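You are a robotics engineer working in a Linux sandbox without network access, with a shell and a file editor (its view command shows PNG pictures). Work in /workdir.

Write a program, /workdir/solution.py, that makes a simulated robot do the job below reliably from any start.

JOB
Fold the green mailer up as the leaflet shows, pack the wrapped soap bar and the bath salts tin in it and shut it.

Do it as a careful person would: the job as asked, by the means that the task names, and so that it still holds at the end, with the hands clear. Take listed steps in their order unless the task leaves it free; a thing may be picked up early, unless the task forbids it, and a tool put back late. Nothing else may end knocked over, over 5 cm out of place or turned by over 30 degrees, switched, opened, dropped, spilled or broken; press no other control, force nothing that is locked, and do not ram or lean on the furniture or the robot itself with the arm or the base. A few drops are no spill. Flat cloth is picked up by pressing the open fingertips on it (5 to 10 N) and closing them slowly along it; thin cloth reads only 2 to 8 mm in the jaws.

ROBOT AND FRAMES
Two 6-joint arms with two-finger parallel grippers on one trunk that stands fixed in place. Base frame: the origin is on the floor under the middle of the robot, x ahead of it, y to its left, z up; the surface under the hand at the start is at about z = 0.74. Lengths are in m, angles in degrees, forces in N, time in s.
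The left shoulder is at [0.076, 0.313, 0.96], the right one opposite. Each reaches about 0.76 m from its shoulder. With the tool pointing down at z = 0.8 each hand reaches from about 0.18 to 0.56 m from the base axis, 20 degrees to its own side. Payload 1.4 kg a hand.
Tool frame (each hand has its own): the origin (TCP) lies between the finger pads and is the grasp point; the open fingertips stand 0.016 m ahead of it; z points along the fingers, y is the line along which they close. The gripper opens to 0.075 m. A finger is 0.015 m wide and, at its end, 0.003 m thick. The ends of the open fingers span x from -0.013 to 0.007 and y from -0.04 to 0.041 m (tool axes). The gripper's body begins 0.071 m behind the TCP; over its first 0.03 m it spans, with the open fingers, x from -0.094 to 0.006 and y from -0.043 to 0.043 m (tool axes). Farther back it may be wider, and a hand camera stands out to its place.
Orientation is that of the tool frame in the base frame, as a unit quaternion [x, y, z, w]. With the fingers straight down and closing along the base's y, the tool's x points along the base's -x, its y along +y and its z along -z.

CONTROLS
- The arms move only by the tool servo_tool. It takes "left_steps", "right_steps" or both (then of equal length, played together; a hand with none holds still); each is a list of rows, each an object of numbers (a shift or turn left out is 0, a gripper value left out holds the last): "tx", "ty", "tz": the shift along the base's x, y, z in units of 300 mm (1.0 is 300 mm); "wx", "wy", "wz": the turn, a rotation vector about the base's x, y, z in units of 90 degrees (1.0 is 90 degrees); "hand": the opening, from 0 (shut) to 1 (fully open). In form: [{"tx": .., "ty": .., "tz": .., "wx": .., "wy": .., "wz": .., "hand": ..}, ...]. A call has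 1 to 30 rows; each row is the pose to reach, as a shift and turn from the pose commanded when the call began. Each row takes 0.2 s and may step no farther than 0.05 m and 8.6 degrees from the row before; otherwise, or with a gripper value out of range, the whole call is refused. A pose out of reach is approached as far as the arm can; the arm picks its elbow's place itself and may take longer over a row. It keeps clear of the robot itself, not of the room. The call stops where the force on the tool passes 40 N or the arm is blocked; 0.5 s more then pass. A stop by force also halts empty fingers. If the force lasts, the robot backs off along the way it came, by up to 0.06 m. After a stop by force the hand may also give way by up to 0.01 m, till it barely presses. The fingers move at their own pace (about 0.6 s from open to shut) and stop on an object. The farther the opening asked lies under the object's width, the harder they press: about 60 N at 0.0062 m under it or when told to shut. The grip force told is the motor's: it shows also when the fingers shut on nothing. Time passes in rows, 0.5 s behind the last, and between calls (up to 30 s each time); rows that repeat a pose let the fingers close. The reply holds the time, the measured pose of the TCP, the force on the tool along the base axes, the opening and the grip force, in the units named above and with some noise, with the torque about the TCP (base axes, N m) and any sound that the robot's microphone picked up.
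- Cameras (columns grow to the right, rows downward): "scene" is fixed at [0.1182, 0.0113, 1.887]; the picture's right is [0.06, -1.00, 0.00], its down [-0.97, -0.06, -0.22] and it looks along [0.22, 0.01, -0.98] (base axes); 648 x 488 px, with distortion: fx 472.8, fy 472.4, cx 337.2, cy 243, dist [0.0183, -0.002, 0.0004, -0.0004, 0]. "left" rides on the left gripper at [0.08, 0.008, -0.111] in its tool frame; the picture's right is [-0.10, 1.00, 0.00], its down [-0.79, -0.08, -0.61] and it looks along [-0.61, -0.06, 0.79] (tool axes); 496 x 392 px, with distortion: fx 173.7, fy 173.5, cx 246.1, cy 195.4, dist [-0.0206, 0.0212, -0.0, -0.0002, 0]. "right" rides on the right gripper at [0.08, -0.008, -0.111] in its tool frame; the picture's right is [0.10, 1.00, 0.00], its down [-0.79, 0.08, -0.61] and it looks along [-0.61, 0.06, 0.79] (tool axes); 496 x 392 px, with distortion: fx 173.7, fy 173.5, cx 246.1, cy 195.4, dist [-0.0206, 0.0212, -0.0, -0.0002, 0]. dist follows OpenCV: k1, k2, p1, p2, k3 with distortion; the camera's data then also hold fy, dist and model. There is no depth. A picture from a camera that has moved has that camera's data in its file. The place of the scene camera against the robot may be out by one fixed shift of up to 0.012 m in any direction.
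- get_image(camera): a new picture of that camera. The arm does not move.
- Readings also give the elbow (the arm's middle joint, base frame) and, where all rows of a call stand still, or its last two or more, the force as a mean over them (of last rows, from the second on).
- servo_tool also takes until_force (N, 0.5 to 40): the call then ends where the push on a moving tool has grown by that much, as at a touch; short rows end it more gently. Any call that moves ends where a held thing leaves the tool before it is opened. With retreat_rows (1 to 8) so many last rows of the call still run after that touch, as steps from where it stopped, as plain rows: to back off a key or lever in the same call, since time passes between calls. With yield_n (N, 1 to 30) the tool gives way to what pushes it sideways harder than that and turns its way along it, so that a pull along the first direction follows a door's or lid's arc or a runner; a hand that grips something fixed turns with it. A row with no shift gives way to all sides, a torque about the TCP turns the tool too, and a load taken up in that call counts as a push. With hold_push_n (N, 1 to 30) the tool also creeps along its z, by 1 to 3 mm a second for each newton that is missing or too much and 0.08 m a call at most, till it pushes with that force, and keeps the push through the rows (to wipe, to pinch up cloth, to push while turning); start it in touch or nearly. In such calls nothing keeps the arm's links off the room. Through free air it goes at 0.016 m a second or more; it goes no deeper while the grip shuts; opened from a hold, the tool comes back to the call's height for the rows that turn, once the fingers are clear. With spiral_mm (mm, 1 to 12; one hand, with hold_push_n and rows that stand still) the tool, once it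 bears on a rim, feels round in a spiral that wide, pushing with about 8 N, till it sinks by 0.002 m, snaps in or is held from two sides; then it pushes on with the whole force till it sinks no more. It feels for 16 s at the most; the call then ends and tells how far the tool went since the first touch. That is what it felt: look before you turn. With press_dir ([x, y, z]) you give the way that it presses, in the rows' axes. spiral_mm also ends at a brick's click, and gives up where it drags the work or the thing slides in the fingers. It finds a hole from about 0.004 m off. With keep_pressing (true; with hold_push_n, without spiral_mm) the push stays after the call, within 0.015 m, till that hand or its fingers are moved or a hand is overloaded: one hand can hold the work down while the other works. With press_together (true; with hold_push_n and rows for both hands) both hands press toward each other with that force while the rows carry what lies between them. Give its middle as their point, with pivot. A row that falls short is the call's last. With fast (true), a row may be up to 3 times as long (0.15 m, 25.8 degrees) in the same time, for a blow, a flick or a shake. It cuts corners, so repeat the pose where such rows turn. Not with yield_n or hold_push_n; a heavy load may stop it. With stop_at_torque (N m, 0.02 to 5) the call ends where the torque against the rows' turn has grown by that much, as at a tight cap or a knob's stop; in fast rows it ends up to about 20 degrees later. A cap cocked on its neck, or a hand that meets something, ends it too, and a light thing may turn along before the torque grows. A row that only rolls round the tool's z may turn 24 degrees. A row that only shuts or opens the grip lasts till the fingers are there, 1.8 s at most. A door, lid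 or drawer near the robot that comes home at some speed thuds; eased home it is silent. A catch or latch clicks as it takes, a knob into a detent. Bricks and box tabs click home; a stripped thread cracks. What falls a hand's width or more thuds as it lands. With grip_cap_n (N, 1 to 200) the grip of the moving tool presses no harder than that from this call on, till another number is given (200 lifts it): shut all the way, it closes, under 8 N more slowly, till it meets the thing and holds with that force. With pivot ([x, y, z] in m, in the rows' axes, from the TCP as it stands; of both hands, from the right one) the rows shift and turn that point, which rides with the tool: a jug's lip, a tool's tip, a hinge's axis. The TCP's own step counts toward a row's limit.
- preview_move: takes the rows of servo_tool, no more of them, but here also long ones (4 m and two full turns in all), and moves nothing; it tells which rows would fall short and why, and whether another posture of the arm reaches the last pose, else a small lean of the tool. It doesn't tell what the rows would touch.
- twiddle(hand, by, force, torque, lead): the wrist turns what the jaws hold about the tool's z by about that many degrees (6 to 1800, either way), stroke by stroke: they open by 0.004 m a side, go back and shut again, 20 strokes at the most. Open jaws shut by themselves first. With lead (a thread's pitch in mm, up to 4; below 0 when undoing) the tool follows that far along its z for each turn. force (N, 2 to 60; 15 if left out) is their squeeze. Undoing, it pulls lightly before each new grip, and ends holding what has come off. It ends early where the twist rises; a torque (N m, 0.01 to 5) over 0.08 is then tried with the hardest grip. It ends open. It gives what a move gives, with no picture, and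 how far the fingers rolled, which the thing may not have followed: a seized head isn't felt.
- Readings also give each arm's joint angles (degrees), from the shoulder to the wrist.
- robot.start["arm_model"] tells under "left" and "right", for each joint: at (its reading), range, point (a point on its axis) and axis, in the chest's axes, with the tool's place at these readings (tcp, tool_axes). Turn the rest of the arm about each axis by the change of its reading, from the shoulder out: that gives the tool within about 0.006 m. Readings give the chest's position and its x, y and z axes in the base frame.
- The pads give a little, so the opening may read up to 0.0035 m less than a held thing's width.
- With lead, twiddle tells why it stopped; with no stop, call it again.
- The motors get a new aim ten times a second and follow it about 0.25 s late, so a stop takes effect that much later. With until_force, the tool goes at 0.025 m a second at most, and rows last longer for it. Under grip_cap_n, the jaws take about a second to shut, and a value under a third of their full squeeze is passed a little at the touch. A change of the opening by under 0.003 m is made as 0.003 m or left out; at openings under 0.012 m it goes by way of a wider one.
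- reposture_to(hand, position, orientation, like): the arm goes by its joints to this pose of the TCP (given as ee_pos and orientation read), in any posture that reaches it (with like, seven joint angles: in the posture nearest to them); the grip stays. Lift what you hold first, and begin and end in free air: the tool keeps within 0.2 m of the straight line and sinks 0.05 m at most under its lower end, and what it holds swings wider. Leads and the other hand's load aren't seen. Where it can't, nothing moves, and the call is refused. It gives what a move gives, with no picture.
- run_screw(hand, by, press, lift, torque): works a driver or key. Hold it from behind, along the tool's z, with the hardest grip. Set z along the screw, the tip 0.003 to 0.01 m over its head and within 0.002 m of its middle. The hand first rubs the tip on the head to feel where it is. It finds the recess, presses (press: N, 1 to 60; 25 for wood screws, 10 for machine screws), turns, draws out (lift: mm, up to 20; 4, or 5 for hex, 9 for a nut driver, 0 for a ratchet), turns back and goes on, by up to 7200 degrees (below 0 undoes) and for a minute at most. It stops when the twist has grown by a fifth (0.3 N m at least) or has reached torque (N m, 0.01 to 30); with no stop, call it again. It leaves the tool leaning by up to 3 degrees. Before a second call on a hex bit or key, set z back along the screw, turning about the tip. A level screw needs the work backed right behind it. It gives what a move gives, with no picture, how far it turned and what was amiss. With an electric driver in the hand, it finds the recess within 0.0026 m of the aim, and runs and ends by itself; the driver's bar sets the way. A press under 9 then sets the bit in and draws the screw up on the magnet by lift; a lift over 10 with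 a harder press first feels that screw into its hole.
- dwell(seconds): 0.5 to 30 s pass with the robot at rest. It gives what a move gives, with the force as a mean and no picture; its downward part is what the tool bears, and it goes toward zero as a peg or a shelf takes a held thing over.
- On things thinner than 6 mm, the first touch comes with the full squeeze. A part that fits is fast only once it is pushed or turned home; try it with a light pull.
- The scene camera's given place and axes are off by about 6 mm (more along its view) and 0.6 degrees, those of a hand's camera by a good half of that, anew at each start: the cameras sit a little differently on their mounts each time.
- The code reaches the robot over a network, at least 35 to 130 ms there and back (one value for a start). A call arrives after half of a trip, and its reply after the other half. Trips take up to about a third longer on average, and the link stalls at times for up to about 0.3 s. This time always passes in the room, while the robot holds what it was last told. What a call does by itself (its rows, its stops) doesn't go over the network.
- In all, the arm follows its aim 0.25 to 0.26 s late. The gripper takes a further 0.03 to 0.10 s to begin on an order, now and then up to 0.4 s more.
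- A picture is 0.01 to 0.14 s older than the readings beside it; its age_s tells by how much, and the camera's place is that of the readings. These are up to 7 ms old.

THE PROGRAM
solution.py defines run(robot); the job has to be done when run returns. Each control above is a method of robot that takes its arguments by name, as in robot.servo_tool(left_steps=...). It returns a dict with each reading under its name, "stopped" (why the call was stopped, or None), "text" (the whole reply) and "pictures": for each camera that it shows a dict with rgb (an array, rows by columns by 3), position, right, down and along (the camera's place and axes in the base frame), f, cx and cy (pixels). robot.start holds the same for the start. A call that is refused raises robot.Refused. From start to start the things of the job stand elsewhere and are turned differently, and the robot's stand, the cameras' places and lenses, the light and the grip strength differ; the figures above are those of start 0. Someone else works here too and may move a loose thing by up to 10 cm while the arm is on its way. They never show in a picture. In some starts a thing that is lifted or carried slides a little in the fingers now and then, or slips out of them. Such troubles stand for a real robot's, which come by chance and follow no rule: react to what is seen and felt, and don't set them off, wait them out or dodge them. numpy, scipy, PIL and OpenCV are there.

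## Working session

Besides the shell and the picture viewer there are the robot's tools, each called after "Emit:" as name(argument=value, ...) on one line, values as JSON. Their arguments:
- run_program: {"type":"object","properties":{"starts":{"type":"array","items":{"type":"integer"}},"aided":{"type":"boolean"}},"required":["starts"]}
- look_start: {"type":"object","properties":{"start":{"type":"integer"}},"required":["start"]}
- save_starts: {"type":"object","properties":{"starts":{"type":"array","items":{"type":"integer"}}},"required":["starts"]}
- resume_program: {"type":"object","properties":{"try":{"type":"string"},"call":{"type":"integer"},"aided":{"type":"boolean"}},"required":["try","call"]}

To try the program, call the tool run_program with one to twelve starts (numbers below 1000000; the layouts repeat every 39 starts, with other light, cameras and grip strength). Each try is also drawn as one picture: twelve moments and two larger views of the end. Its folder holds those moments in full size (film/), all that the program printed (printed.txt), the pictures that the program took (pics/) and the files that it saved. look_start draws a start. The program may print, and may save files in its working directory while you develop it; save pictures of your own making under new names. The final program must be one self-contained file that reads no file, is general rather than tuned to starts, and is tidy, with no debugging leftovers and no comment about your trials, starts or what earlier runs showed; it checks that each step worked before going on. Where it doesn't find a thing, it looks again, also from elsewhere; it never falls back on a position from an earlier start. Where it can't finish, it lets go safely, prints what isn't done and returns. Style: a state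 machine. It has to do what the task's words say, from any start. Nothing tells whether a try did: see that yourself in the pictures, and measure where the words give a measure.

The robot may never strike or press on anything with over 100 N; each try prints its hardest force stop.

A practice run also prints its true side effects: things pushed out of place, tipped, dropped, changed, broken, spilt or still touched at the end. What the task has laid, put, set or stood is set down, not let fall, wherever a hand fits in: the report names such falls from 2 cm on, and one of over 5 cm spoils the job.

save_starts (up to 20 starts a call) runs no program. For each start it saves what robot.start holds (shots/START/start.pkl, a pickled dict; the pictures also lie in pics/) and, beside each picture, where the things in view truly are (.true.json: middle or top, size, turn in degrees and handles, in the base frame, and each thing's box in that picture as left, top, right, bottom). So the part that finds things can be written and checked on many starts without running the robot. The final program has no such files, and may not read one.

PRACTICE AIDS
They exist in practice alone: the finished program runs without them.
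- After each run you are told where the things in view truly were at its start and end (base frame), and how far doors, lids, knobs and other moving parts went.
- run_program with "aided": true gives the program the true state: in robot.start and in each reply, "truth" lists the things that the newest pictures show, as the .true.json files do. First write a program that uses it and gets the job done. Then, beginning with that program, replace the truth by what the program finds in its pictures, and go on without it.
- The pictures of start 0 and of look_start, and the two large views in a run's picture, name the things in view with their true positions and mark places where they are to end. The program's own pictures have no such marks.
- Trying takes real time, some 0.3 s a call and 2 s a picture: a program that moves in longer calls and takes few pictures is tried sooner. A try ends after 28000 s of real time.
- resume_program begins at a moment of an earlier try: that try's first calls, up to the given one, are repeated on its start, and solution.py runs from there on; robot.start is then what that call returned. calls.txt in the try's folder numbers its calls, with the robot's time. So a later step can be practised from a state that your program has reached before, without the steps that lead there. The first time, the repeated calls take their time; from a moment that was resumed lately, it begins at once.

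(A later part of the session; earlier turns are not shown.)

```bash
cd /workdir; mkdir -p exp; cat > exp/lib0.py <<'E'
import numpy as np, cv2, pickle, time
from scipy.spatial.transform import Rotation as Rot, Slerp
np.set_printoptions(precision=4, suppress=True, linewidth=200)
DOWN = np.array([[-1.,0,0],[0,1,0],[0,0,-1]])
def rx(a): return Rot.from_euler('x',a,degrees=True).as_matrix()
def ry(a): return Rot.from_euler('y',a,degrees=True).as_matrix()
def rz(a): return Rot.from_euler('z',a,degrees=True).as_matrix()
def rv(R): return Rot.from_matrix(R).as_rotvec()
def V(*a): return np.array(a,float)
class Bot:
    def __init__(s, robot):
        s.r=robot; s.last=robot.start; s.n=0
        s.cmd={h:s.meas(h) for h in ('left','right')}
        s.grip={h:s.last[h+'_width']/0.075 for h in ('left','right')}
    def meas(s,h):
        return np.array(s.last[h+'_ee_pos'],float), Rot.from_quat(s.last[h+'_orientation']).as_matrix()
    def play(s, paths, **kw):
        n=max(len(p) for p in paths.values())
        for i0 in range(0,n,30):
            args={}
            for h,P in paths.items():
                p0,R0=s.cmd[h]; rows=[]
                for i in range(i0,min(n,i0+30)):
                    p,R,g=P[min(i,len(P)-1)]
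                    t=(p-p0)/0.3; w=rv(R@R0.T)/(np.pi/2)
                    row=dict(tx=t[0],ty=t[1],tz=t[2],wx=w[0],wy=w[1],wz=w[2])
                    if g is not None: row['hand']=g; s.grip[h]=g
                    rows.append({k:float(v) for k,v in row.items()})
                args[h+'_steps']=rows
                s.cmd[h]=(p,R)
            s.last=s.r.servo_tool(**args,**kw); s.n+=1
            if s.last['stopped']:
                print('STOP',s.last['stopped'])
                for h in paths: s.cmd[h]=s.meas(h)
                break
        return s.last
    def line(s,h,p=None,R=None,g=None,step=0.04,rot=8,frm=None,hold=0):
        p0,R0=frm[:2] if frm is not None else s.cmd[h]
        p=p0 if p is None else np.array(p,float); R=R0 if R is None else R
        w=rv(R@R0.T)
        n=int(max(1,np.ceil(np.linalg.norm(p-p0)/step),np.ceil(np.degrees(np.linalg.norm(w))/rot)))
        return [(p0+(p-p0)*k/n, Rot.from_rotvec(w*k/n).as_matrix()@R0, g) for k in list(range(1,n+1))+[n]*hold]
    def go(s,h,p=None,R=None,g=None,step=0.04,rot=8,hold=0,**kw):
        return s.play({h:s.line(h,p,R,g,step,rot,hold=hold)},**kw)
    def rep(s,h,tag=''):
        p,R=s.meas(h); pc,Rc=s.cmd[h]
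        print(tag,h,'n',s.n,'pos',p,'err mm',np.round((p-pc)*1000,1),'rot',np.round(np.degrees(rv(R@Rc.T)),1),'F',s.last[h+'_ft_force'],'w',s.last[h+'_width'],'q',s.last[h+'_joint angles'])
    def pic(s,c):
        r=s.r.get_image(camera=c); s.n+=1; s.lastpic=r
        return r
    def truth(s,*cams):
        T={}
        for c in cams or ('scene',):
            for t in s.pic(c).get('truth',[]): T[t['name'].replace('green mailer ','')]=t
        return T
def angles(T):
    return {k:t['now'] for k,t in T.items() if 'now' in t}
E
cat > exp/e1.py <<'E'
def run(robot):
    b=Bot(robot); log=[]
    print(robot.start.keys()); print(robot.start.get('truth'))
    t=time.time()
    r=b.play({'left':b.line('left',[0.40,0.10,0.90],DOWN),'right':b.line('right',[0.40,-0.35,0.95],DOWN)})
    print(r['text'],r.keys(),r.get('pictures',{}).keys(),time.time()-t)
    b.rep('left'); b.rep('right')
    def shot(*cams):
        for c in cams:
            t=time.time(); r=b.pic(c); log.append((c,r)); print('pic',c,time.time()-t)
    shot('left','scene'); print(b.lastpic['text'], b.lastpic.keys())
    b.go('left',[0.48,0.0,0.86],DOWN); b.rep('left'); shot('left')
    b.go('left',[0.56,0.0,0.86],DOWN); b.rep('left'); shot('left')
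    b.go('left',[0.40,0.0,0.86],DOWN); b.rep('left'); shot('left')
    b.go('left',[0.40,0.10,0.86],DOWN); b.rep('left'); shot('left')
    # look at the left hand from the right hand
    b.go('left',[0.40,0.03,0.83],DOWN,g=0.0,hold=3); b.rep('left')
    b.go('right',[0.40,-0.17,0.83],rz(90)@DOWN); b.rep('right'); shot('right','left')
    b.go('right',[0.40,-0.12,0.80],rz(90)@ry(-25)@DOWN); b.rep('right'); shot('right','left')
    b.go('left',[0.40,0.03,0.83],rz(-45)@DOWN,g=0.0,hold=3); b.rep('left'); shot('right')
    b.go('left',[0.40,0.03,0.83],rz(-90)@DOWN,g=0.0,hold=3); b.rep('left'); shot('right')
    b.go('left',g=1.0,hold=3); b.rep('left'); shot('right','left','scene')
    pickle.dump(log,open('log.pkl','wb'))
E
cat exp/lib0.py exp/e1.py > solution.py
```

```text
(no output)
```

Emit:
run_program(starts=[8], aided=true)

```text
start 8: the program ran to its end; ended at 21 s after 26 calls; force stops 0; side effects: none; picture: runs/003_start8/film.png
truly, at the start (base frame, m): green mailer middle [0.437, -0.01, 0.741], turned -93.0 degrees; wrapped soap bar middle [0.572, 0.149, 0.749], turned -123.0 degrees; green mailer inside top [0.441, -0.011, 0.742], turned -93.0 degrees; bath salts tin middle [0.582, -0.338, 0.749], turned 94.0 degrees; green mailer left inner wall middle [0.447, 0.178, 0.741], turned to 0.0 degrees (shut 90.0, open 0.0); green mailer left wall top middle [0.445, 0.145, 0.741], turned to 0.0 degrees (shut 90.0, open 0.0); green mailer right inner wall middle [0.428, -0.198, 0.741], turned to 0.0 degrees (shut 90.0, open 0.0); green mailer left front ear middle [0.358, 0.107, 0.741], turned to -0.0 degrees (shut 90.0, open 0.0); green mailer left outer wall middle [0.443, 0.111, 0.741], turned to -0.0 degrees (shut 90.0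, open 0.0); green mailer right wall top middle [0.43, -0.165, 0.741], turned to 0.0 degrees (shut 90.0, open 0.0)
truly, at the end (base frame, m): green mailer middle [0.437, -0.01, 0.741], turned -93.0 degrees; wrapped soap bar middle [0.572, 0.149, 0.749], turned -123.0 degrees; green mailer inside top [0.441, -0.011, 0.742], turned -93.0 degrees; bath salts tin middle [0.582, -0.338, 0.749], turned 94.0 degrees; green mailer right outer wall middle [0.431, -0.132, 0.741], turned to -0.0 degrees (shut 90.0, open 0.0); green mailer right wall top middle [0.43, -0.165, 0.741], turned to 0.0 degrees (shut 90.0, open 0.0); green mailer right front ear middle [0.346, -0.119, 0.741], turned to -0.0 degrees (shut 90.0, open 0.0); green mailer right inner wall middle [0.428, -0.198, 0.741], turned to 0.0 degrees (shut 90.0, open 0.0); green mailer left front ear middle [0.358, 0.107, 0.741], turned to -0.0 degrees (shut 90.0, open 0.0); green mailer right back ear middle [0.517, -0.128, 0.741], turned to 0.0 degrees (shut 90.0, open 0.0); green mailer front wall middle [0.351, -0.006, 0.741], turned to 0.0 degrees (shut 90.0, open 0.0); green mailer back wall middle [0.524, -0.015, 0.741], turned to -0.0 degrees (shut 90.0, open 0.0); green mailer left outer wall middle [0.443, 0.111, 0.741], turned to -0.0 degrees (shut 90.0, open 0.0); green mailer left wall top middle [0.445, 0.145, 0.741], turned to 0.0 degrees (shut 90.0, open 0.0); green mailer right lid wing middle [0.606, -0.125, 0.741], turned to 0.0 degrees (shut 90.0, open 0.0); green mailer left inner wall middle [0.447, 0.178, 0.741], turned to 0.0 degrees (shut 90.0, open 0.0)
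truly, parts that move: green mailer left inner wall turns from 90 (shut) to 0 (open) degrees: 0 at the start, 0 to 0 on the way, 0 at the end; green mailer left wall top turns from 90 (shut) to 0 (open) degrees: 0 at the start, 0 to 0 on the way, 0 at the end; green mailer right inner wall turns from 90 (shut) to 0 (open) degrees: 0 at the start, 0 to 0 on the way, 0 at the end; green mailer left front ear turns from 90 (shut) to 0 (open) degrees: -0 at the start, -0 to -0 on the way, -0 at the end; green mailer left outer wall turns from 90 (shut) to 0 (open) degrees: -0 at the start, -0 to -0 on the way, -0 at the end; green mailer right wall top turns from 90 (shut) to 0 (open) degrees: 0 at the start, 0 to 0 on the way, 0 at the end; green mailer front wall turns from 90 (shut) to 0 (open) degrees: 0 at the start, 0 to 0 on the way, 0 at the end; green mailer left back ear turns from 90 (shut) to 0 (open) degrees: 0 at the start, 0 to 0 on the way, 0 at the end
l's z of", 'chest position', 'chest axes', 'truth', 'pictures']) dict_keys([]) 1.6901485919952393
 left n 1 pos [0.3973 0.0997 0.9024] err mm [-2.7 -0.3  2.4] rot [-0.7 -0.6 -0.9] F [-5.9, 2.2, -2.5] w 0.0751 q [27.6, 36.5, 0.0, 73.9, 68.8, 89.6, 26.8]
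 right n 1 pos [ 0.3978 -0.3492  0.9518] err mm [-2.2  0.8  1.8] rot [ 0.1 -0.6  0.5] F [-6.2, 1.8, -2.5] w 0.0751 q [-7.3, 24.8, 0.0, 80.7, 74.0, 89.8, -7.8]
pic left 0.46161723136901855
pic scene 0.5043816566467285
taken dict_keys(['stopped', 'text', 'taken', 'truth', 'pictures'])
 left n 4 pos [0.4572 0.0304 0.8776] err mm [-22.8  30.4  17.6] rot [-1.5 -1.7 -0.7] F [-7.0, 4.4, -0.5] w 0.0751 q [31.3, 65.6, 0.0, 26.7, 85.3, 89.6, 30.7]
pic left 0.344785213470459
 left n 6 pos [0.4544 0.0326 0.881 ] err mm [-105.6   32.6   21. ] rot [-1.  -0.9 -0.5] F [-4.6, 4.2, -0.2] w 0.0751 q [31.3, 66.9, 0.0, 23.6, 88.3, 89.6, 30.8]
pic left 0.3553602695465088
 left n 8 pos [0.2898 0.0378 0.8697] err mm [-110.2   37.8    9.7] rot [ 1.   1.7 -1.3] F [2.9, -2.3, -0.7] w 0.0751 q [43.7, 29.2, 0.0, 93.4, 59.2, 89.6, 42.4]
pic left 0.3580617904663086
 left n 10 pos [0.2905 0.1332 0.8709] err mm [-109.5   33.2   10.9] rot [0.6 1.3 1.5] F [4.1, -2.0, 0.3] w 0.0751 q [31.1, 16.7, 0.0, 111.1, 53.6, 89.8, 32.5]
pic left 0.3673591613769531
 left n 12 pos [0.2893 0.0676 0.8447] err mm [-110.7   37.6   14.7] rot [-0.3  0.  -0.5] F [-4.1, 3.5, 0.4] w 0.0 q [40.3, 25.3, 0.0, 105.2, 49.2, 89.7, 39.8]
 right n 13 pos [ 0.4007 -0.1693  0.8379] err mm [0.7 0.7 7.9] rot [ 0.9 -0.4 -1.9] F [-1.0, 0.0, 1.1] w 0.0751 q [26.8, 30.3, 0.0, 99.1, 49.8, 89.4, -61.3]
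pic right 0.5524992942810059
pic left 0.33345961570739746
 right n 16 pos [ 0.3986 -0.1234  0.8002] err mm [-1.4 -3.4  0.2] rot [-2.3  0.4 -0.2] F [1.1, 2.1, 0.7] w 0.0751 q [24.2, 30.3, 0.0, 108.3, 31.9, 69.2, -63.8]
pic right 0.4565713405609131
pic left 0.32388782501220703
 left n 19 pos [0.294  0.0656 0.8451] err mm [-106.    35.6   15.1] rot [-0.9 -0.5  1.2] F [-3.2, 2.9, 1.5] w 0.0 q [44.8, 27.7, 0.0, 101.3, 50.0, 89.7, 0.9]
pic right 0.5979189872741699
 left n 21 pos [0.2946 0.0658 0.8401] err mm [-105.4   35.8   10.1] rot [0.2 0.7 1. ] F [2.2, -2.8, 0.2] w 0.0 q [49.6, 27.5, 0.0, 103.1, 50.0, 89.7, -39.4]
pic right 0.3893001079559326
 left n 23 pos [0.2944 0.0655 0.8401] err mm [-105.6   35.5   10.1] rot [0.3 0.6 0.8] F [2.0, -1.9, -1.4] w 0.0751 q [49.7, 27.5, 0.0, 103.1, 50.0, 89.7, -39.5]
pic right 0.4295516014099121
pic left 0.49939465522766113
pic scene 0.5392208099365234
```

```bash
cd /workdir; ls runs/003_start8 runs/003_start8/pics; head -c 5000 runs/003_start8/printed.txt | tail -c 2600; cat runs/003_start8/calls.txt | cut -c1-200 | head -12
```

```text
runs/003_start8:
calls.txt
film
film.png
log.pkl
pics
printed.txt
solution.py

runs/003_start8/pics:
000_left.json
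000_left.png
000_right.json
000_right.png
000_scene.json
000_scene.png
002_left.json
002_left.png
003_scene.json
003_scene.png
005_left.json
005_left.png
007_left.json
007_left.png
009_left.json
009_left.png
011_left.json
011_left.png
015_right.json
015_right.png
016_left.json
016_left.png
018_right.json
018_right.png
019_left.json
019_left.png
022_right.json
022_right.png
024_right.json
024_right.png
026_right.json
026_right.png
027_left.json
027_left.png
028_scene.json
028_scene.png
s: [27.6, 36.5, 0.0, 73.9, 68.8, 89.6, 26.8]
left_elbow: [0.217, 0.2179, 1.1719]
right_ee_pos: [0.3978, -0.3492, 0.9518]
right_orientation: [-0.004, 1.0, 0.001, 0.005]
right_ft_force: [-6.2, 1.8, -2.5]
right_torque: [0.02, -0.04, 0.06]
right_width: 0.0751
right_gripper_force: 0.1
right_joint angles: [-7.3, 24.8, 0.0, 80.7, 74.0, 89.8, -7.8]
right_elbow: [0.1889, -0.3171, 1.1998]
left joints allow a turn about the tool's z of: [150.0, -90.0]
right joints allow a turn about the tool's z of: [130.0, -110.0]
chest position: [0.0002, -0.0001, 0.9599]
chest axes: [[1.0, -0.0001, 0.0], [0.0001, 1.0, 0.0], [0.0, 0.0, 1.0]] dict_keys(['stopped', 'text', 'clock', 'left_ee_pos', 'left_orientation', 'left_ft_force', 'left_torque', 'left_width', 'left_gripper_force', 'left_joint angles', 'left_elbow', 'right_ee_pos', 'right_orientation', 'right_ft_force', 'right_torque', 'right_width', 'right_gripper_force', 'right_joint angles', 'right_elbow', "left joints allow a turn about the tool's z of", "right joints allow a turn about the tool's z of", 'chest position', 'chest axes', 'truth', 'pictures']) dict_keys([]) 1.6901485919952393
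 left n 1 pos [0.3973 0.0997 0.9024] err mm [-2.7 -0.3  2.4] rot [-0.7 -0.6 -0.9] F [-5.9, 2.2, -2.5] w 0.0751 q [27.6, 36.5, 0.0, 73.9, 68.8, 89.6, 26.8]
 right n 1 pos [ 0.3978 -0.3492  0.9518] err mm [-2.2  0.8  1.8] rot [ 0.1 -0.6  0.5] F [-6.2, 1.8, -2.5] w 0.0751 q [-7.3, 24.8, 0.0, 80.7, 74.0, 89.8, -7.8]
pic left 0.46161723136901855
pic scene 0.5043816566467285
taken dict_keys(['stopped', 'text', 'taken', 'truth', 'pictures'])
 left n 4 pos [0.4572 0.0304 0.8776] err mm [-22.8  30.4  17.6] rot [-1.5 -1.7 -0.7] F [-7.0, 4.4, -0.5] w 0.0751 q [31.3, 65.6, 0.0, 26.7, 85.3, 89.6, 30.7]
pic left 0.344785213470459
 left n 6 pos [0.4544 0.0326 0.881 ] err mm [-105.6   32.6   21. ] rot [-1.  -0.9 -0.5] F [-4.6, 4.2, -0.2] w 0.0751 q [31.3, 66.9, 0.0, 23.6, 88.3, 89.6, 30.8]
pic left 0.3553602695465088
 left n 8 pos [0.2898 0.0378 0.8697] err mm [-110.2   37.8    9.7] rot [ 1.   1.7 -1.3] F [2.9, -2.3, -0.7] w 0.0751 q [43.7, 29.2, 0.0, 93.4, 59.2, 89.6, 42.4]
pic left 0.3580617904663086
 left n 10 pos [0.2905 0.1332 0.8709] err mm [-109.5   33.2   10.9] rot [0.6 1.3 1.5] F [4.1, -2.0, 0.3] w 0.0751 q [31.1, 16.7, 0.0, 111.1, 53.6, 89.8, 32.5]
pic left 0.3673591613769531
 left n 12 pos [0.2893 0.0676 0.8447] err mm [-110.7   37.6   14.7] rot [-0.3  0.  -0.5] F [-4.1, 3.5, 0.4] w 0.0 q [40.3, 25.3, 0.0, 105.2, 49.2, 89.7, 39.8]
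 right n 13 pos [ 0.4007 -0.1693  0.8379] err mm [0.7 0.7 7.9] rot [ 0.9 -0.4 -1.9] F [-1.0, 0.0, 1.1] w 0.0751 q [26.1 2.8 s servo_tool
2 2.8 s get_image
3 2.9 s get_image
4 4.1 s servo_tool
5 4.1 s get_image
6 4.9 s servo_tool
7 4.9 s get_image
8 6.5 s servo_tool
9 6.6 s get_image
10 7.7 s servo_tool
11 7.8 s get_image
12 9.3 s servo_tool
```

```bash
cd /workdir; cat > tmp/mont.py <<'E'
import sys,cv2,numpy as np,glob,os
# mont.py out cols scale files...
out,cols,sc=sys.argv[1],int(sys.argv[2]),float(sys.argv[3]); fs=sys.argv[4:]
ims=[]
for f in fs:
    crop=None
    if ':' in f: f,c=f.split(':'); crop=list(map(int,c.split(',')))
    im=cv2.imread(f)
    if crop: im=im[crop[1]:crop[3],crop[0]:crop[2]]
    im=cv2.resize(im,None,fx=sc,fy=sc,interpolation=cv2.INTER_CUBIC if sc>1 else cv2.INTER_AREA)
    cv2.putText(im,os.path.basename(f)[:-4],(4,16),0,0.5,(0,0,255),1); ims.append(im)
H=max(i.shape[0] for i in ims); W=max(i.shape[1] for i in ims)
ims=[cv2.copyMakeBorder(i,0,H-i.shape[0],0,W-i.shape[1],0) for i in ims]
while len(ims)%cols: ims.append(np.zeros_like(ims[0]))
cv2.imwrite(out,np.vstack([np.hstack(ims[i:i+cols]) for i in range(0,len(ims),cols)]))
E
P=runs/003_start8/pics; python3 tmp/mont.py tmp/m.png 3 1.2 $P/002_left.png $P/005_left.png $P/011_left.png $P/015_right.png $P/016_left.png $P/018_right.png $P/022_right.png $P/024_right.png $P/026_right.png
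```

```text
(no output)
```

View /workdir/tmp/m.png

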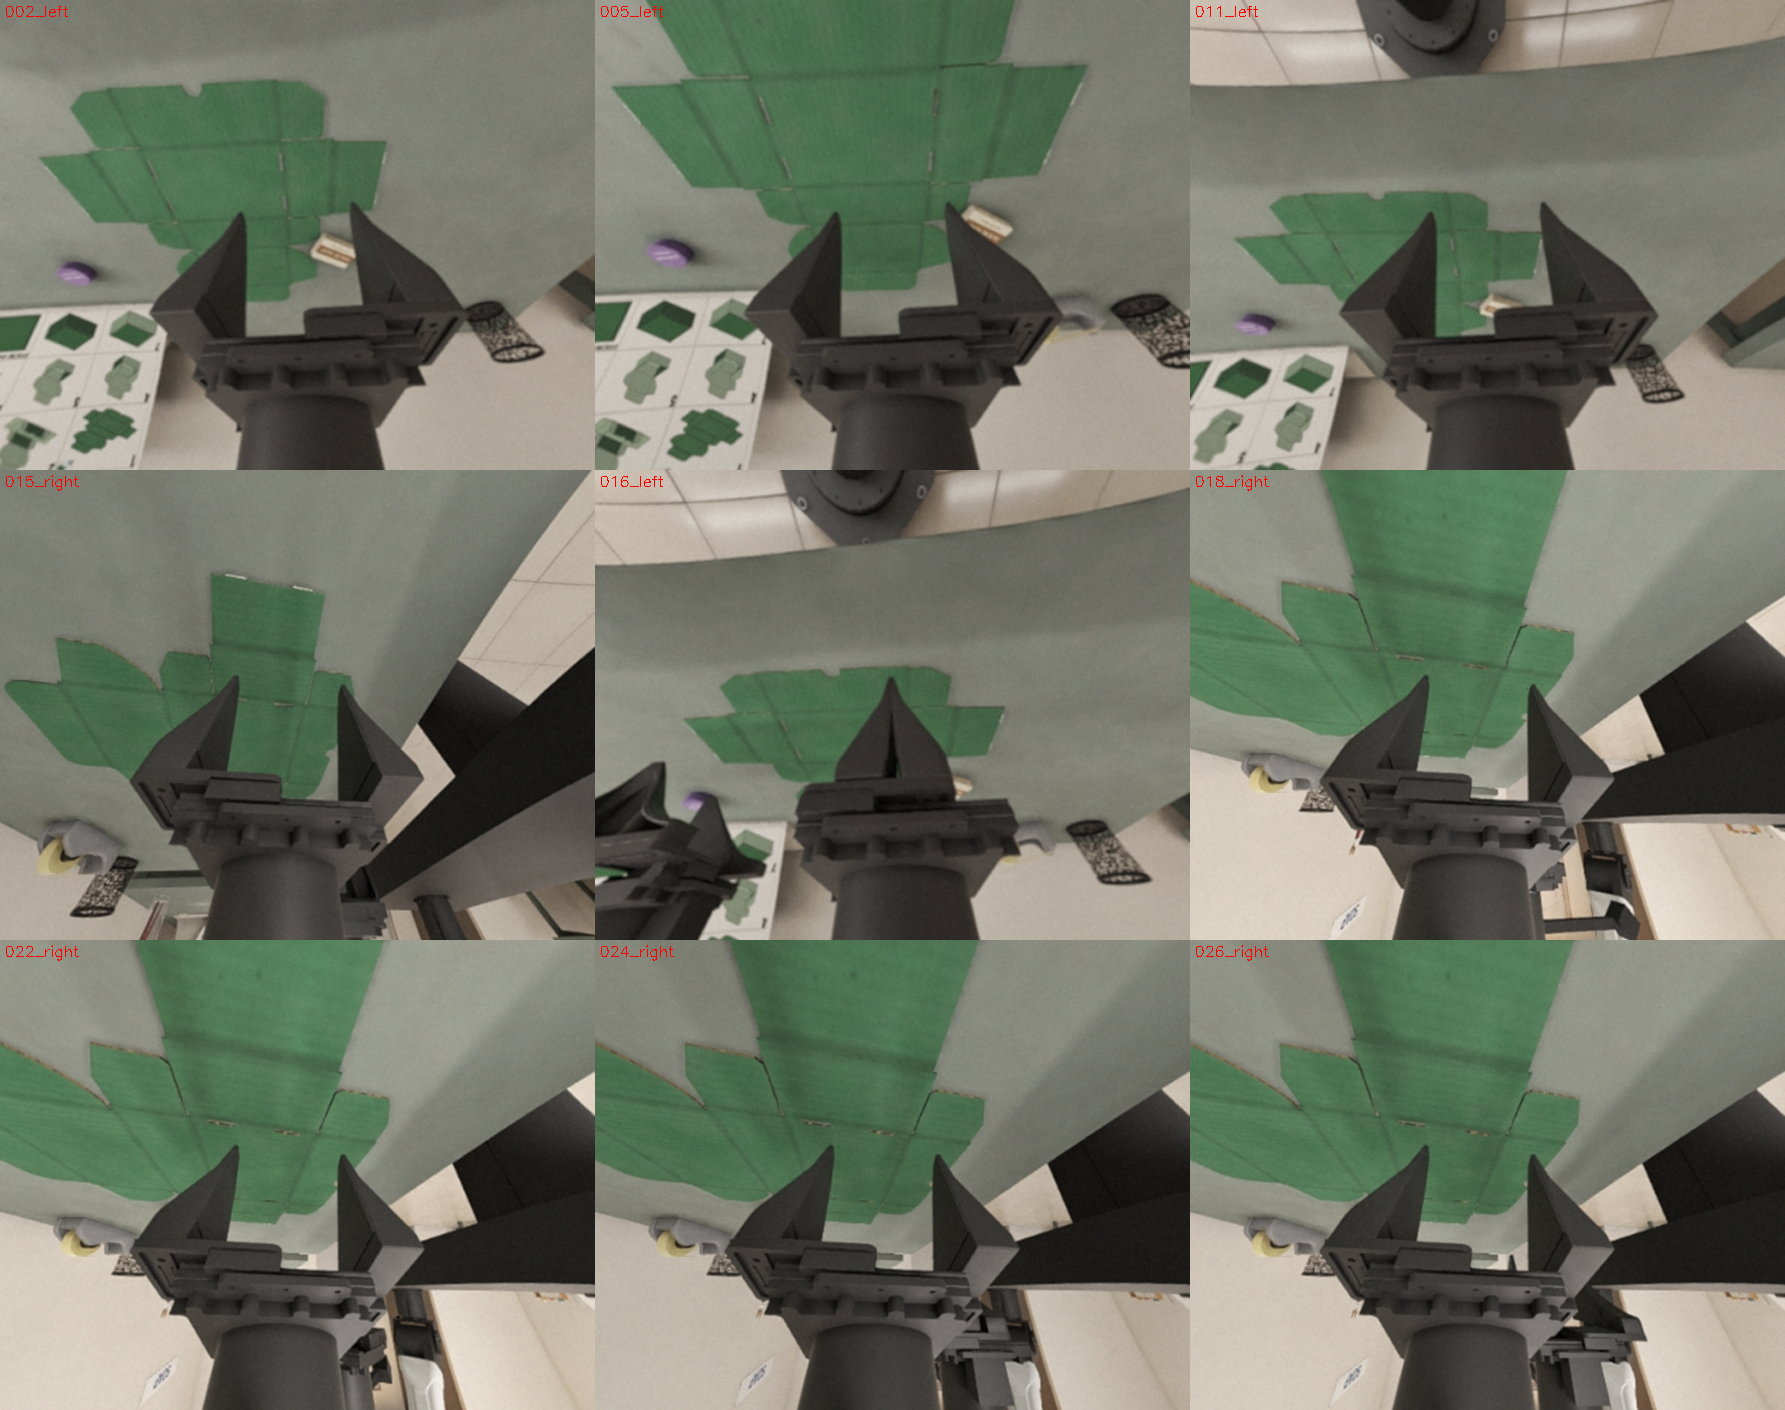

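```bash
cd /workdir; cat > exp/kin.py <<'E'
class Arm:
    """Kinematics of one arm from the robot's own model."""
    USED=[0,1,3,4,5,6]
    def __init__(s,model,chest):
        u=s.USED
        s.at=np.radians(np.array(model['at'])[u]); s.rng=np.radians(np.array(model['range'])[u])
        s.pt=np.array(model['point'])[u]+chest; ax=np.array(model['axis'])[u]; s.ax=ax/np.linalg.norm(ax,axis=1)[:,None]
        s.p0=np.array(model['tcp'])+chest; s.R0=Rot.from_matrix(np.array(model['tool_axes']).T).as_matrix()
        s.K=[np.array([[0,-a[2],a[1]],[a[2],0,-a[0]],[-a[1],a[0],0]]) for a in s.ax]; s.K2=[k@k for k in s.K]
    def fk(s,q,full=False):
        R=np.eye(3); t=np.zeros(3); P=np.zeros((6,3)); A=np.zeros((6,3))
        for i in range(6):
            P[i]=R@s.pt[i]+t; A[i]=R@s.ax[i]
            d=q[i]-s.at[i]; Ri=np.eye(3)+np.sin(d)*s.K[i]+(1-np.cos(d))*s.K2[i]
            t=t+R@(s.pt[i]-Ri@s.pt[i]); R=R@Ri
        p=R@s.p0+t; Rt=R@s.R0
        return (p,Rt,P,A) if full else (p,Rt)
    def jac(s,q):
        p,R,P,A=s.fk(q,True)
        return np.vstack([np.cross(A,p-P).T,A.T])
    def ik(s,p,R,q=None):
        q=s.at.copy() if q is None else q.copy()
        for _ in range(60):
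            pc,Rc,P,A=s.fk(q,True)
            e=np.r_[p-pc,0.2*rv(R@Rc.T)]
            if np.linalg.norm(e)<1e-5: break
            J=np.vstack([np.cross(A,pc-P).T,0.2*A.T])
            dq=np.linalg.solve(J.T@J+1e-5*np.eye(6),J.T@e)
            q=np.clip(q+dq*min(1,0.4/np.abs(dq).max()),s.rng[:,0]-0.6,s.rng[:,1]+0.6)
            q[2]=max(q[2],0.0)
        return q,np.linalg.norm(e)
    def margin(s,p,R,q=None):
        q,e=s.ik(p,R,q)
        if e>1e-3: return -99,q
        return np.degrees(np.minimum(q-s.rng[:,0],s.rng[:,1]-q).min()),q
E
cat > tmp/t1.py <<'E'
exec(open('exp/lib0.py').read()); exec(open('exp/kin.py').read())
st=pickle.load(open('shots/8/start.pkl','rb'))
A={h:Arm(st['arm_model'][h],np.array(st['chest position'])) for h in ('left','right')}
print(A['left'].fk(np.radians([27.6,36.5,73.9,68.8,89.6,26.8])), A['right'].fk(np.radians([24.2, 30.3, 108.3, 31.9, 69.2, -63.8])))
for yaw in (0,-45,-90,-135,45,90):
  for z in (0.76,0.85):
    print('left yaw',yaw,'z',z)
    for y in (0.2,0.1,0,-0.1):
        print(' y',y,[int(A['left'].margin(V(x,y,z),rz(yaw)@DOWN)[0]) for x in np.arange(0.2,0.66,0.05)])
E
python3 tmp/t1.py
```

```text
(array([0.3975, 0.0998, 0.9022]), array([[-0.9999,  0.0141,  0.0091],
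       [ 0.0139,  0.9998, -0.0127],
       [-0.0093, -0.0126, -0.9999]])) (array([ 0.3989, -0.1237,  0.8004]), array([[-0.0053, -1.    , -0.0048],
       [-0.922 ,  0.003 ,  0.3871],
       [-0.3871,  0.0065, -0.922 ]]))
left yaw 0 z 0.76
 y 0.2 [25, 36, 47, 56, 49, 41, 30, -99, -99, -99]
 y 0.1 [40, 49, 56, 50, 43, 34, 19, -99, -99, -99]
 y 0 [56, 52, 47, 40, 32, 17, -99, -99, -99, -99]
 y -0.1 [42, 37, 31, 20, -99, -99, -99, -99, -99, -99]
left yaw 0 z 0.85
 y 0.2 [34, 43, 41, 38, 33, 25, 14, -99, -99, -99]
 y 0.1 [43, 41, 38, 34, 28, 19, -99, -99, -99, -99]
 y 0 [38, 35, 31, 25, 16, -99, -99, -99, -99, -99]
 y -0.1 [26, 22, 15, -99, -99, -99, -99, -99, -99, -99]
left yaw -45 z 0.76
 y 0.2 [26, 36, 47, 56, 50, 42, 31, -99, -99, -99]
 y 0.1 [44, 52, 55, 49, 42, 33, 18, -99, -99, -99]
 y 0 [53, 49, 44, 38, 29, 8, -99, -99, -99, -99]
 y -0.1 [37, 32, 25, -99, -99, -99, -99, -99, -99, -99]
left yaw -45 z 0.85
 y 0.2 [35, 43, 41, 38, 33, 26, 16, -99, -99, -99]
 y 0.1 [42, 40, 37, 33, 27, 18, -99, -99, -99, -99]
 y 0 [35, 33, 28, 22, 13, -99, -99, -99, -99, -99]
 y -0.1 [22, 17, 8, -99, -99, -99, -99, -99, -99, -99]
left yaw -90 z 0.76
 y 0.2 [23, 32, 42, 53, 50, 46, 37, 25, -99, -99]
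 y 0.1 [42, 50, 57, 52, 46, 38, 27, -99, -99, -99]
 y 0 [53, 50, 46, 40, 33, 21, -99, -99, -99, -99]
 y -0.1 [37, 33, 27, 14, -99, -99, -99, -99, -99, -99]
left yaw -90 z 0.85
 y 0.2 [32, 40, 42, 40, 36, 30, 22, 7, -99, -99]
 y 0.1 [42, 41, 38, 35, 30, 23, 11, -99, -99, -99]
 y 0 [36, 33, 30, 25, 17, -2, -99, -99, -99, -99]
 y -0.1 [22, 17, 10, -99, -99, -99, -99, -99, -99, -99]
left yaw -135 z 0.76
 y 0.2 [16, 22, 15, 9, 6, 3, 0, -1, -2, -99]
 y 0.1 [36, 38, 30, 24, 19, 15, 12, 9, -99, -99]
 y 0 [54, 47, 40, 34, 30, 25, 17, -99, -99, -99]
 y -0.1 [41, 38, 34, 27, 14, -99, -99, -99, -99, -99]
left yaw -135 z 0.85
 y 0.2 [26, 22, 15, 9, 6, 3, 0, -1, -99, -99]
 y 0.1 [43, 38, 30, 24, 19, 15, 12, 5, -99, -99]
 y 0 [38, 36, 33, 30, 24, 16, -99, -99, -99, -99]
 y -0.1 [26, 23, 18, 11, -99, -99, -99, -99, -99, -99]
left yaw 45 z 0.76
 y 0.2 [19, 30, 42, 55, 52, 44, 34, 18, -99, -99]
 y 0.1 [28, 35, 41, 45, 47, 39, 28, -99, -99, -99]
 y 0 [15, 22, 28, 33, 37, 28, -99, -99, -99, -99]
 y -0.1 [7, 13, 19, 24, 19, -99, -99, -99, -99, -99]
left yaw 45 z 0.85
 y 0.2 [29, 38, 42, 39, 35, 29, 19, -99, -99, -99]
 y 0.1 [28, 35, 40, 36, 31, 24, 12, -99, -99, -99]
 y 0 [15, 22, 28, 30, 23, 12, -99, -99, -99, -99]
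 y -0.1 [7, 13, 19, 16, -99, -99, -99, -99, -99, -99]
left yaw 90 z 0.76
 y 0.2 [6, 11, 14, 17, 18, 19, 20, 21, -99, -99]
 y 0.1 [-20, -11, -5, 0, 3, 6, 8, 10, -99, -99]
 y 0 [-33, -25, -18, -13, -8, -5, -2, -99, -99, -99]
 y -0.1 [-99, -33, -28, -22, -18, -14, -99, -99, -99, -99]
left yaw 90 z 0.85
 y 0.2 [6, 11, 14, 17, 18, 19, 20, 14, -99, -99]
 y 0.1 [-20, -11, -5, 0, 3, 6, 8, 5, -99, -99]
 y 0 [-33, -25, -18, -13, -8, -5, -2, -99, -99, -99]
 y -0.1 [-99, -33, -28, -22, -18, -99, -99, -99, -99, -99]
```

```bash
cd /workdir; cat >> exp/lib0.py <<'E'
def frame(z,x):
    z=np.array(z,float); z/=np.linalg.norm(z); x=np.array(x,float); x=x-z*(x@z); x/=np.linalg.norm(x)
    return np.column_stack([x,np.cross(z,x),z])
E
cat > exp/e2.py <<'E'
def run(robot):
    b=Bot(robot); log=[]
    A={h:Arm(robot.start['arm_model'][h],np.array(robot.start['chest position'])) for h in ('left','right')}
    def shot(*cams):
        for c in cams:
            r=b.pic(c); log.append((c,r,b.last))
    def go(h,p,R,**k):
        print('margin',A[h].margin(V(*p),R)[0]); b.go(h,p,R,**k); b.rep(h)
    Rr=frame([0.3,1,0.25],[0,0,1])
    go('left',[0.36,0.06,0.90],DOWN,g=0.0,hold=3)
    go('right',[0.32,-0.25,0.95],frame([0.3,1,-0.5],[-1,0,0.3]))
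    go('right',[0.32,-0.10,0.92],Rr)
    shot('right','left')
    go('right',[0.35,-0.03,0.88],Rr)
    shot('right','left')
    for yaw in (-30,-60,-90):
        go('left',[0.36,0.06,0.90],rz(yaw)@DOWN); shot('right','left')
    b.go('left',g=1.0,hold=3); shot('right','left')
    go('left',[0.36,0.06,0.90],rz(-20)@DOWN); shot('right','left','scene')
    pickle.dump(log,open('log.pkl','wb'))
E
cat exp/lib0.py exp/kin.py exp/e2.py > solution.py
cat > tmp/t1.py <<'E'
exec(open('exp/lib0.py').read()); exec(open('exp/kin.py').read())
st=pickle.load(open('shots/8/start.pkl','rb'))
A={h:Arm(st['arm_model'][h],np.array(st['chest position'])) for h in ('left','right')}
for p,R in [([0.32,-0.25,0.95],frame([0.3,1,-0.5],[-1,0,0.3])),([0.32,-0.10,0.92],frame([0.3,1,0.25],[0,0,1])),([0.35,-0.03,0.88],frame([0.3,1,0.25],[0,0,1]))]:
    m,q=A['right'].margin(V(*p),R); print(m,np.degrees(q))
E
python3 tmp/t1.py
```

```text
24.28305210844686 [-22.9055  12.961  121.6016  58.1524  26.2831  -5.4309]
-99 [ 14.2654  53.9055 126.8244  64.3143 -32.3775  21.2094]
-99 [ 26.3039  67.39   107.8932  75.3722 -32.3775  14.018 ]
```

```bash
cd /workdir; cat >> exp/kin.py <<'E'
    def follow(s,path,q):
        worst=999
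        for p,R,*_ in path:
            m,q=s.margin(p,R,q); worst=min(worst,m)
        return worst,q
def readq(b,h): return np.radians(np.array(b.last[h+'_joint angles'])[Arm.USED])
E
cat > exp/e2.py <<'E'
def run(robot):
    b=Bot(robot); log=[]
    A={h:Arm(robot.start['arm_model'][h],np.array(robot.start['chest position'])) for h in ('left','right')}
    def shot(*cams):
        for c in cams:
            r=b.pic(c); log.append((c,r,b.last))
    def go(h,p,R,**k):
        print('margin',A[h].follow(b.line(h,p,R),readq(b,h))[0]); b.go(h,p,R,**k); b.rep(h)
    zl=V(0.7,-0.7,-0.05)
    Rl=frame(zl,[0,0,-1])
    go('right',[0.45,-0.25,1.0],rz(35)@ry(-25)@DOWN)
    go('left',[0.45,0.15,0.97],frame([0.7,-0.5,-0.4],[0,0,-1]),g=0.0)
    go('left',[0.47,-0.06,0.90],Rl)
    go('right',[0.50,-0.08,0.96],rz(35)@ry(-15)@DOWN)
    shot('right','left')
    for roll in (45,90,-45,-90):
        go('right',[0.48,-0.2,1.0],rz(35)@ry(-15)@DOWN)
        go('left',[0.47,-0.06,0.90],Rl@rz(roll)); 
        go('right',[0.50,-0.08,0.96],rz(35)@ry(-15)@DOWN)
        shot('right')
    b.go('left',g=1.0,hold=3); shot('right','left','scene')
    pickle.dump(log,open('log.pkl','wb'))
E
cat exp/lib0.py exp/kin.py exp/e2.py > solution.py
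```

```text
(no output)
```

Emit:
run_program(starts=[8], aided=true)

```text
start 8: the program ran to its end; ended at 31 s after 26 calls; force stops 0; side effects: none; picture: runs/004_start8/film.png
truly, at the start (base frame, m): green mailer middle [0.437, -0.01, 0.741], turned -93.0 degrees; wrapped soap bar middle [0.572, 0.149, 0.749], turned -123.0 degrees; green mailer inside top [0.441, -0.011, 0.742], turned -93.0 degrees; bath salts tin middle [0.582, -0.338, 0.749], turned 94.0 degrees; green mailer left inner wall middle [0.447, 0.178, 0.741], turned to 0.0 degrees (shut 90.0, open 0.0); green mailer left wall top middle [0.445, 0.145, 0.741], turned to 0.0 degrees (shut 90.0, open 0.0); green mailer right inner wall middle [0.428, -0.198, 0.741], turned to 0.0 degrees (shut 90.0, open 0.0); green mailer left front ear middle [0.358, 0.107, 0.741], turned to -0.0 degrees (shut 90.0, open 0.0); green mailer left outer wall middle [0.443, 0.111, 0.741], turned to -0.0 degrees (shut 90.0, open 0.0); green mailer right wall top middle [0.43, -0.165, 0.741], turned to 0.0 degrees (shut 90.0, open 0.0)
truly, at the end (base frame, m): green mailer middle [0.437, -0.01, 0.741], turned -93.0 degrees; wrapped soap bar middle [0.572, 0.149, 0.749], turned -123.0 degrees; green mailer inside top [0.441, -0.011, 0.742], turned -93.0 degrees; bath salts tin middle [0.582, -0.338, 0.749], turned 94.0 degrees; green mailer back wall middle [0.524, -0.015, 0.741], turned to -0.0 degrees (shut 90.0, open 0.0); green mailer right outer wall middle [0.431, -0.132, 0.741], turned to -0.0 degrees (shut 90.0, open 0.0); green mailer right back ear middle [0.517, -0.128, 0.741], turned to 0.0 degrees (shut 90.0, open 0.0); green mailer right wall top middle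 [0.43, -0.165, 0.741], turned to 0.0 degrees (shut 90.0, open 0.0); green mailer front wall middle [0.351, -0.006, 0.741], turned to 0.0 degrees (shut 90.0, open 0.0); green mailer right front ear middle [0.346, -0.119, 0.741], turned to -0.0 degrees (shut 90.0, open 0.0); green mailer right inner wall middle [0.428, -0.198, 0.741], turned to 0.0 degrees (shut 90.0, open 0.0); green mailer lid middle [0.61, -0.019, 0.741], turned to -0.0 degrees (shut 90.0, open 0.0); green mailer right lid wing middle [0.606, -0.125, 0.741], turned to 0.0 degrees (shut 90.0, open 0.0); green mailer left back ear middle [0.528, 0.098, 0.741], turned to 0.0 degrees (shut 90.0, open 0.0); green mailer left outer wall middle [0.443, 0.111, 0.741], turned to -0.0 degrees (shut 90.0, open 0.0); green mailer left front ear middle [0.358, 0.107, 0.741], turned to -0.0 degrees (shut 90.0, open 0.0)
truly, parts that move: green mailer left inner wall turns from 90 (shut) to 0 (open) degrees: 0 at the start, 0 to 0 on the way, 0 at the end; green mailer left wall top turns from 90 (shut) to 0 (open) degrees: 0 at the start, 0 to 0 on the way, 0 at the end; green mailer right inner wall turns from 90 (shut) to 0 (open) degrees: 0 at the start, 0 to 0 on the way, 0 at the end; green mailer left front ear turns from 90 (shut) to 0 (open) degrees: -0 at the start, -0 to -0 on the way, -0 at the end; green mailer left outer wall turns from 90 (shut) to 0 (open) degrees: -0 at the start, -0 to -0 on the way, -0 at the end; green mailer right wall top turns from 90 (shut) to 0 (open) degrees: 0 at the start, 0 to 0 on the way, 0 at the end; green mailer right outer wall turns from 90 (shut) to 0 (open) degrees: -0 at the start, -0 to -0 on the way, -0 at the end; green mailer right back ear turns from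 90 (shut) to 0 (open) degrees: 0 at the start, 0 to 0 on the way, 0 at the end
] err mm [-4.8  2.1 -3.1] rot [ 1.2  0.8 -0.7] F [-2.6, 2.2, 3.3] w 0.0 q [39.7, 35.7, 0.0, 126.8, -68.1, 84.0, -0.7]
margin 4.025981416794557
 right n 4 pos [ 0.5109 -0.0735  0.9641] err mm [10.9  6.5  4.1] rot [ 2.  -3.1  1.5] F [-5.4, -1.6, -2.6] w 0.0751 q [26.5, 54.8, 0.0, 27.2, 79.6, 86.9, -9.5]
margin 9.160067023588253
 right n 7 pos [ 0.4807 -0.2009  0.9918] err mm [ 0.7 -0.9 -8.2] rot [-1.1  1.2 -1.2] F [8.1, 1.8, 3.6] w 0.0751 q [13.5, 36.0, 0.0, 53.4, 77.8, 85.6, -19.8]
margin 15.471502302901628
 left n 8 pos [ 0.4688 -0.0591  0.9012] err mm [-1.2  0.9  1.2] rot [-1.1  2.2 -0.5] F [-0.4, 0.9, 1.9] w 0.0 q [44.0, 37.8, 0.0, 126.7, -70.9, 88.4, -42.8]
margin 4.018314419497305
 right n 9 pos [ 0.503  -0.0774  0.9612] err mm [3.  2.6 1.2] rot [ 0.9 -1.1  1.3] F [-5.8, -2.6, -3.3] w 0.0751 q [26.5, 54.8, 0.0, 27.6, 81.5, 87.1, -9.4]
margin 9.159802722431644
 right n 11 pos [ 0.4807 -0.2016  0.992 ] err mm [ 0.7 -1.6 -8. ] rot [-0.9  1.1 -1.3] F [7.2, 1.1, 2.6] w 0.0751 q [13.4, 36.0, 0.0, 53.4, 77.9, 85.6, -19.8]
margin 9.557385031849917
 left n 12 pos [ 0.4692 -0.0574  0.8968] err mm [-0.8  2.6 -3.2] rot [-0.7  2.6 -0.2] F [-1.9, 2.3, 2.4] w 0.0 q [45.9, 44.3, 0.0, 126.6, -76.8, 90.5, -87.6]
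margin 4.018314419497508
 right n 13 pos [ 0.5017 -0.0778  0.9631] err mm [1.7 2.2 3.1] rot [ 0.9 -0.9  1. ] F [-6.3, -3.7, -3.2] w 0.0751 q [26.6, 54.8, 0.0, 27.1, 82.1, 87.2, -9.1]
margin 9.16131525021547
 right n 15 pos [ 0.4814 -0.2004  0.9915] err mm [ 1.4 -0.4 -8.5] rot [-1.1  1.1 -1.3] F [8.2, 1.1, 3.4] w 0.0751 q [13.5, 36.1, 0.0, 53.4, 77.7, 85.6, -19.7]
margin 10.667923102540604
 left n 16 pos [ 0.4687 -0.0579  0.9005] err mm [-1.3  2.1  0.5] rot [ 2.  -1.2  0.4] F [-4.6, 1.9, 3.1] w 0.0 q [35.4, 38.5, 0.0, 125.5, -70.5, 80.9, 42.2]
margin 4.018314419497394
 right n 17 pos [ 0.5039 -0.0775  0.9618] err mm [3.9 2.5 1.8] rot [ 1.  -1.2  1.3] F [-5.0, -2.5, -2.5] w 0.0751 q [26.4, 55.0, 0.0, 27.1, 81.6, 87.1, -9.4]
margin 9.161131287713953
 right n 19 pos [ 0.4814 -0.2013  0.9929] err mm [ 1.4 -1.3 -7.1] rot [-1.   0.9 -1. ] F [7.0, 2.3, 3.6] w 0.0751 q [13.4, 35.9, 0.0, 53.4, 77.8, 85.4, -20.1]
margin 11.054842723903759
 left n 20 pos [ 0.4679 -0.0603  0.8995] err mm [-2.1 -0.3 -0.5] rot [ 2.2 -0.7  0.2] F [-2.9, 1.2, 2.1] w 0.0 q [33.5, 44.9, 0.0, 124.3, -75.2, 78.8, 87.2]
margin 4.018314419497152
 right n 21 pos [ 0.503  -0.0786  0.9641] err mm [3.  1.4 4.1] rot [ 0.9 -1.   1. ] F [-6.6, -3.4, -1.8] w 0.0751 q [26.4, 55.2, 0.0, 26.1, 82.5, 87.2, -9.2]
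```

```bash
cd /workdir; P=runs/004_start8/pics; ls $P/*.png | tail -9; python3 tmp/mont.py tmp/m.png 3 1.5 $(ls $P/*right.png | tail -6 | sed 's/$/:60,0,440,290/')
```

```text
runs/004_start8/pics/006_right.png
runs/004_start8/pics/007_left.png
runs/004_start8/pics/012_right.png
runs/004_start8/pics/016_right.png
runs/004_start8/pics/022_right.png
runs/004_start8/pics/026_right.png
runs/004_start8/pics/029_right.png
runs/004_start8/pics/030_left.png
runs/004_start8/pics/031_scene.png
```

View /workdir/tmp/m.png

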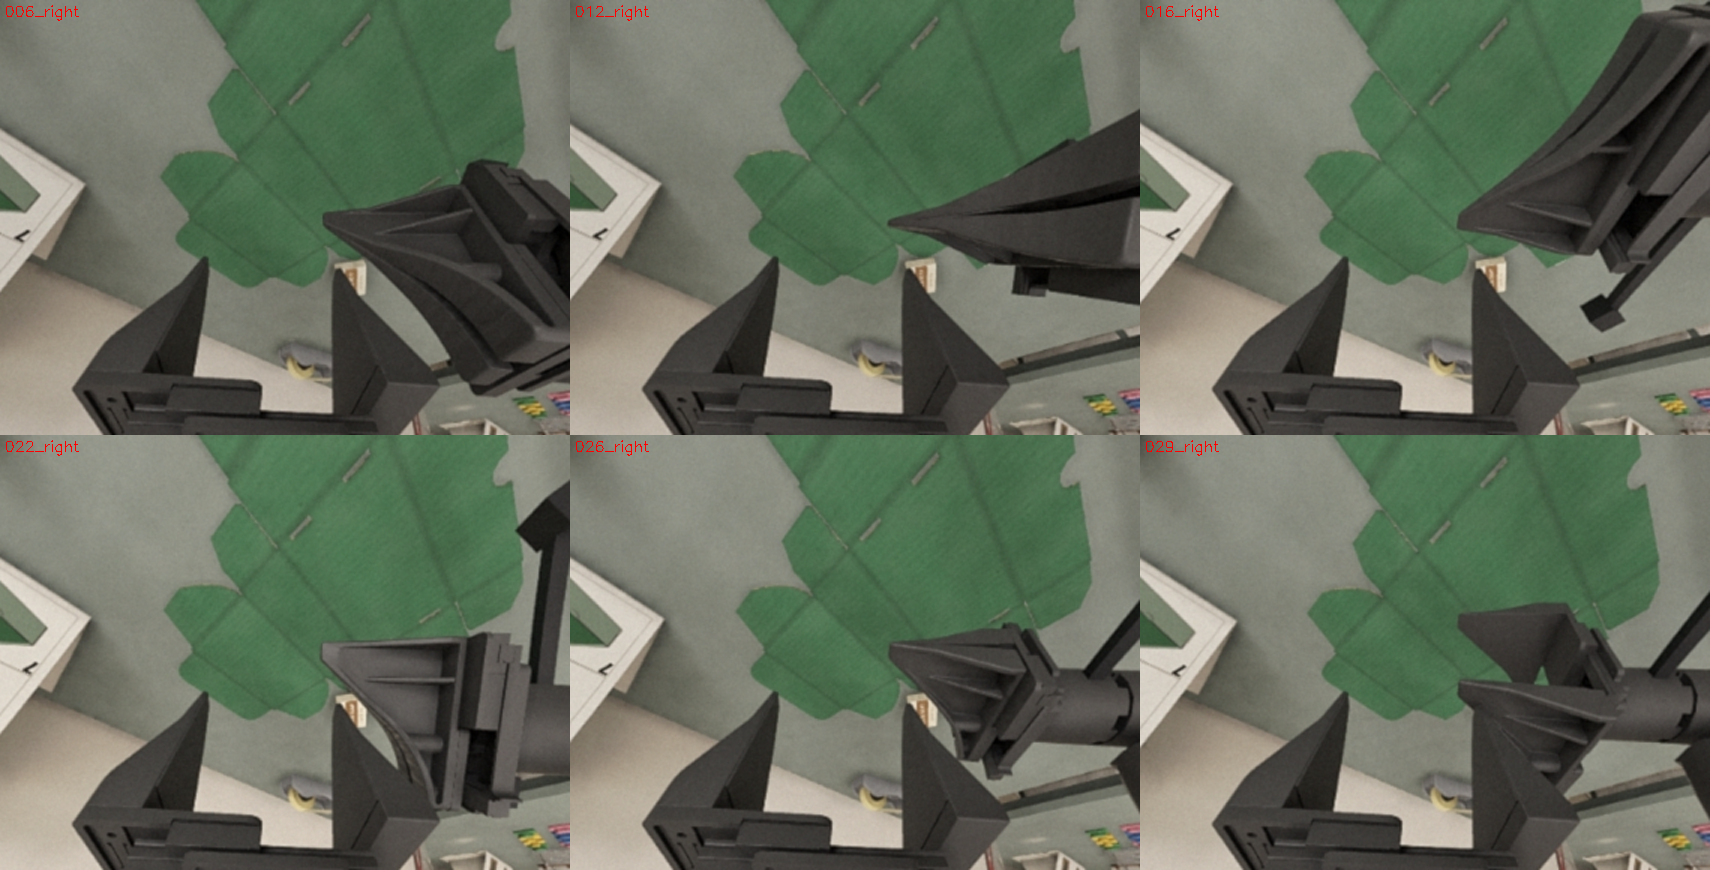

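```bash
cd /workdir; cat >> exp/lib0.py <<'E'
import builtins
_LOG=[]
def print(*a):
    with open('log.txt','a') as f: builtins.print(*a,file=f)
def short(T):
    m=T.get('green mailer'); s=''
    if m: s=f"M {m['centre']} yaw {m['yaw']} tilt {m['tilt']} "
    return s+' '.join(f"{''.join(w[0] for w in k.split()).upper() if k!='lid' else 'LID'}={v:.0f}" for k,v in sorted(angles(T).items()))
E
sed -i "s/T\[t\['name'\].replace('green mailer ','')\]=t/T[t['name'].replace('green mailer ','')]=t/" exp/lib0.py
cat > exp/e3.py <<'E'
def run(robot):
    b=Bot(robot)
    T=b.truth('scene'); m=T['green mailer']; c=V(*m['centre']); Rm=rz(m['yaw'])
    W=lambda x,y,z: c+Rm@V(x,y,z)/1000
    yaw=m['yaw']+90
    b.play({'left':b.line('left',W(-240,0,60),rz(yaw)@DOWN,g=0),'right':b.line('right',W(40,0,60),rz(yaw+30)@DOWN,g=0)})
    for z in range(30,-10,-4):
        b.play({'left':b.line('left',W(-240,0,z),hold=2),'right':b.line('right',W(40,0,z),hold=2)})
        b.rep('left',z); b.rep('right',z)
    print(short(b.truth('scene','left','right')))
    b.go('left',W(-240,0,6),hold=2); b.rep('left')
    for x in range(-235,-200,5):
        b.go('left',W(x,0,6),hold=2); b.rep('left',x)
    print(short(b.truth('scene','left','right')))
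    for z in range(12,70,8):
        b.go('left',W(-205,0,z),hold=2); b.rep('left',z)
        print(short(b.truth('scene','left')))
E
cat exp/lib0.py exp/kin.py exp/e3.py > solution.py
```

```text
(no output)
```

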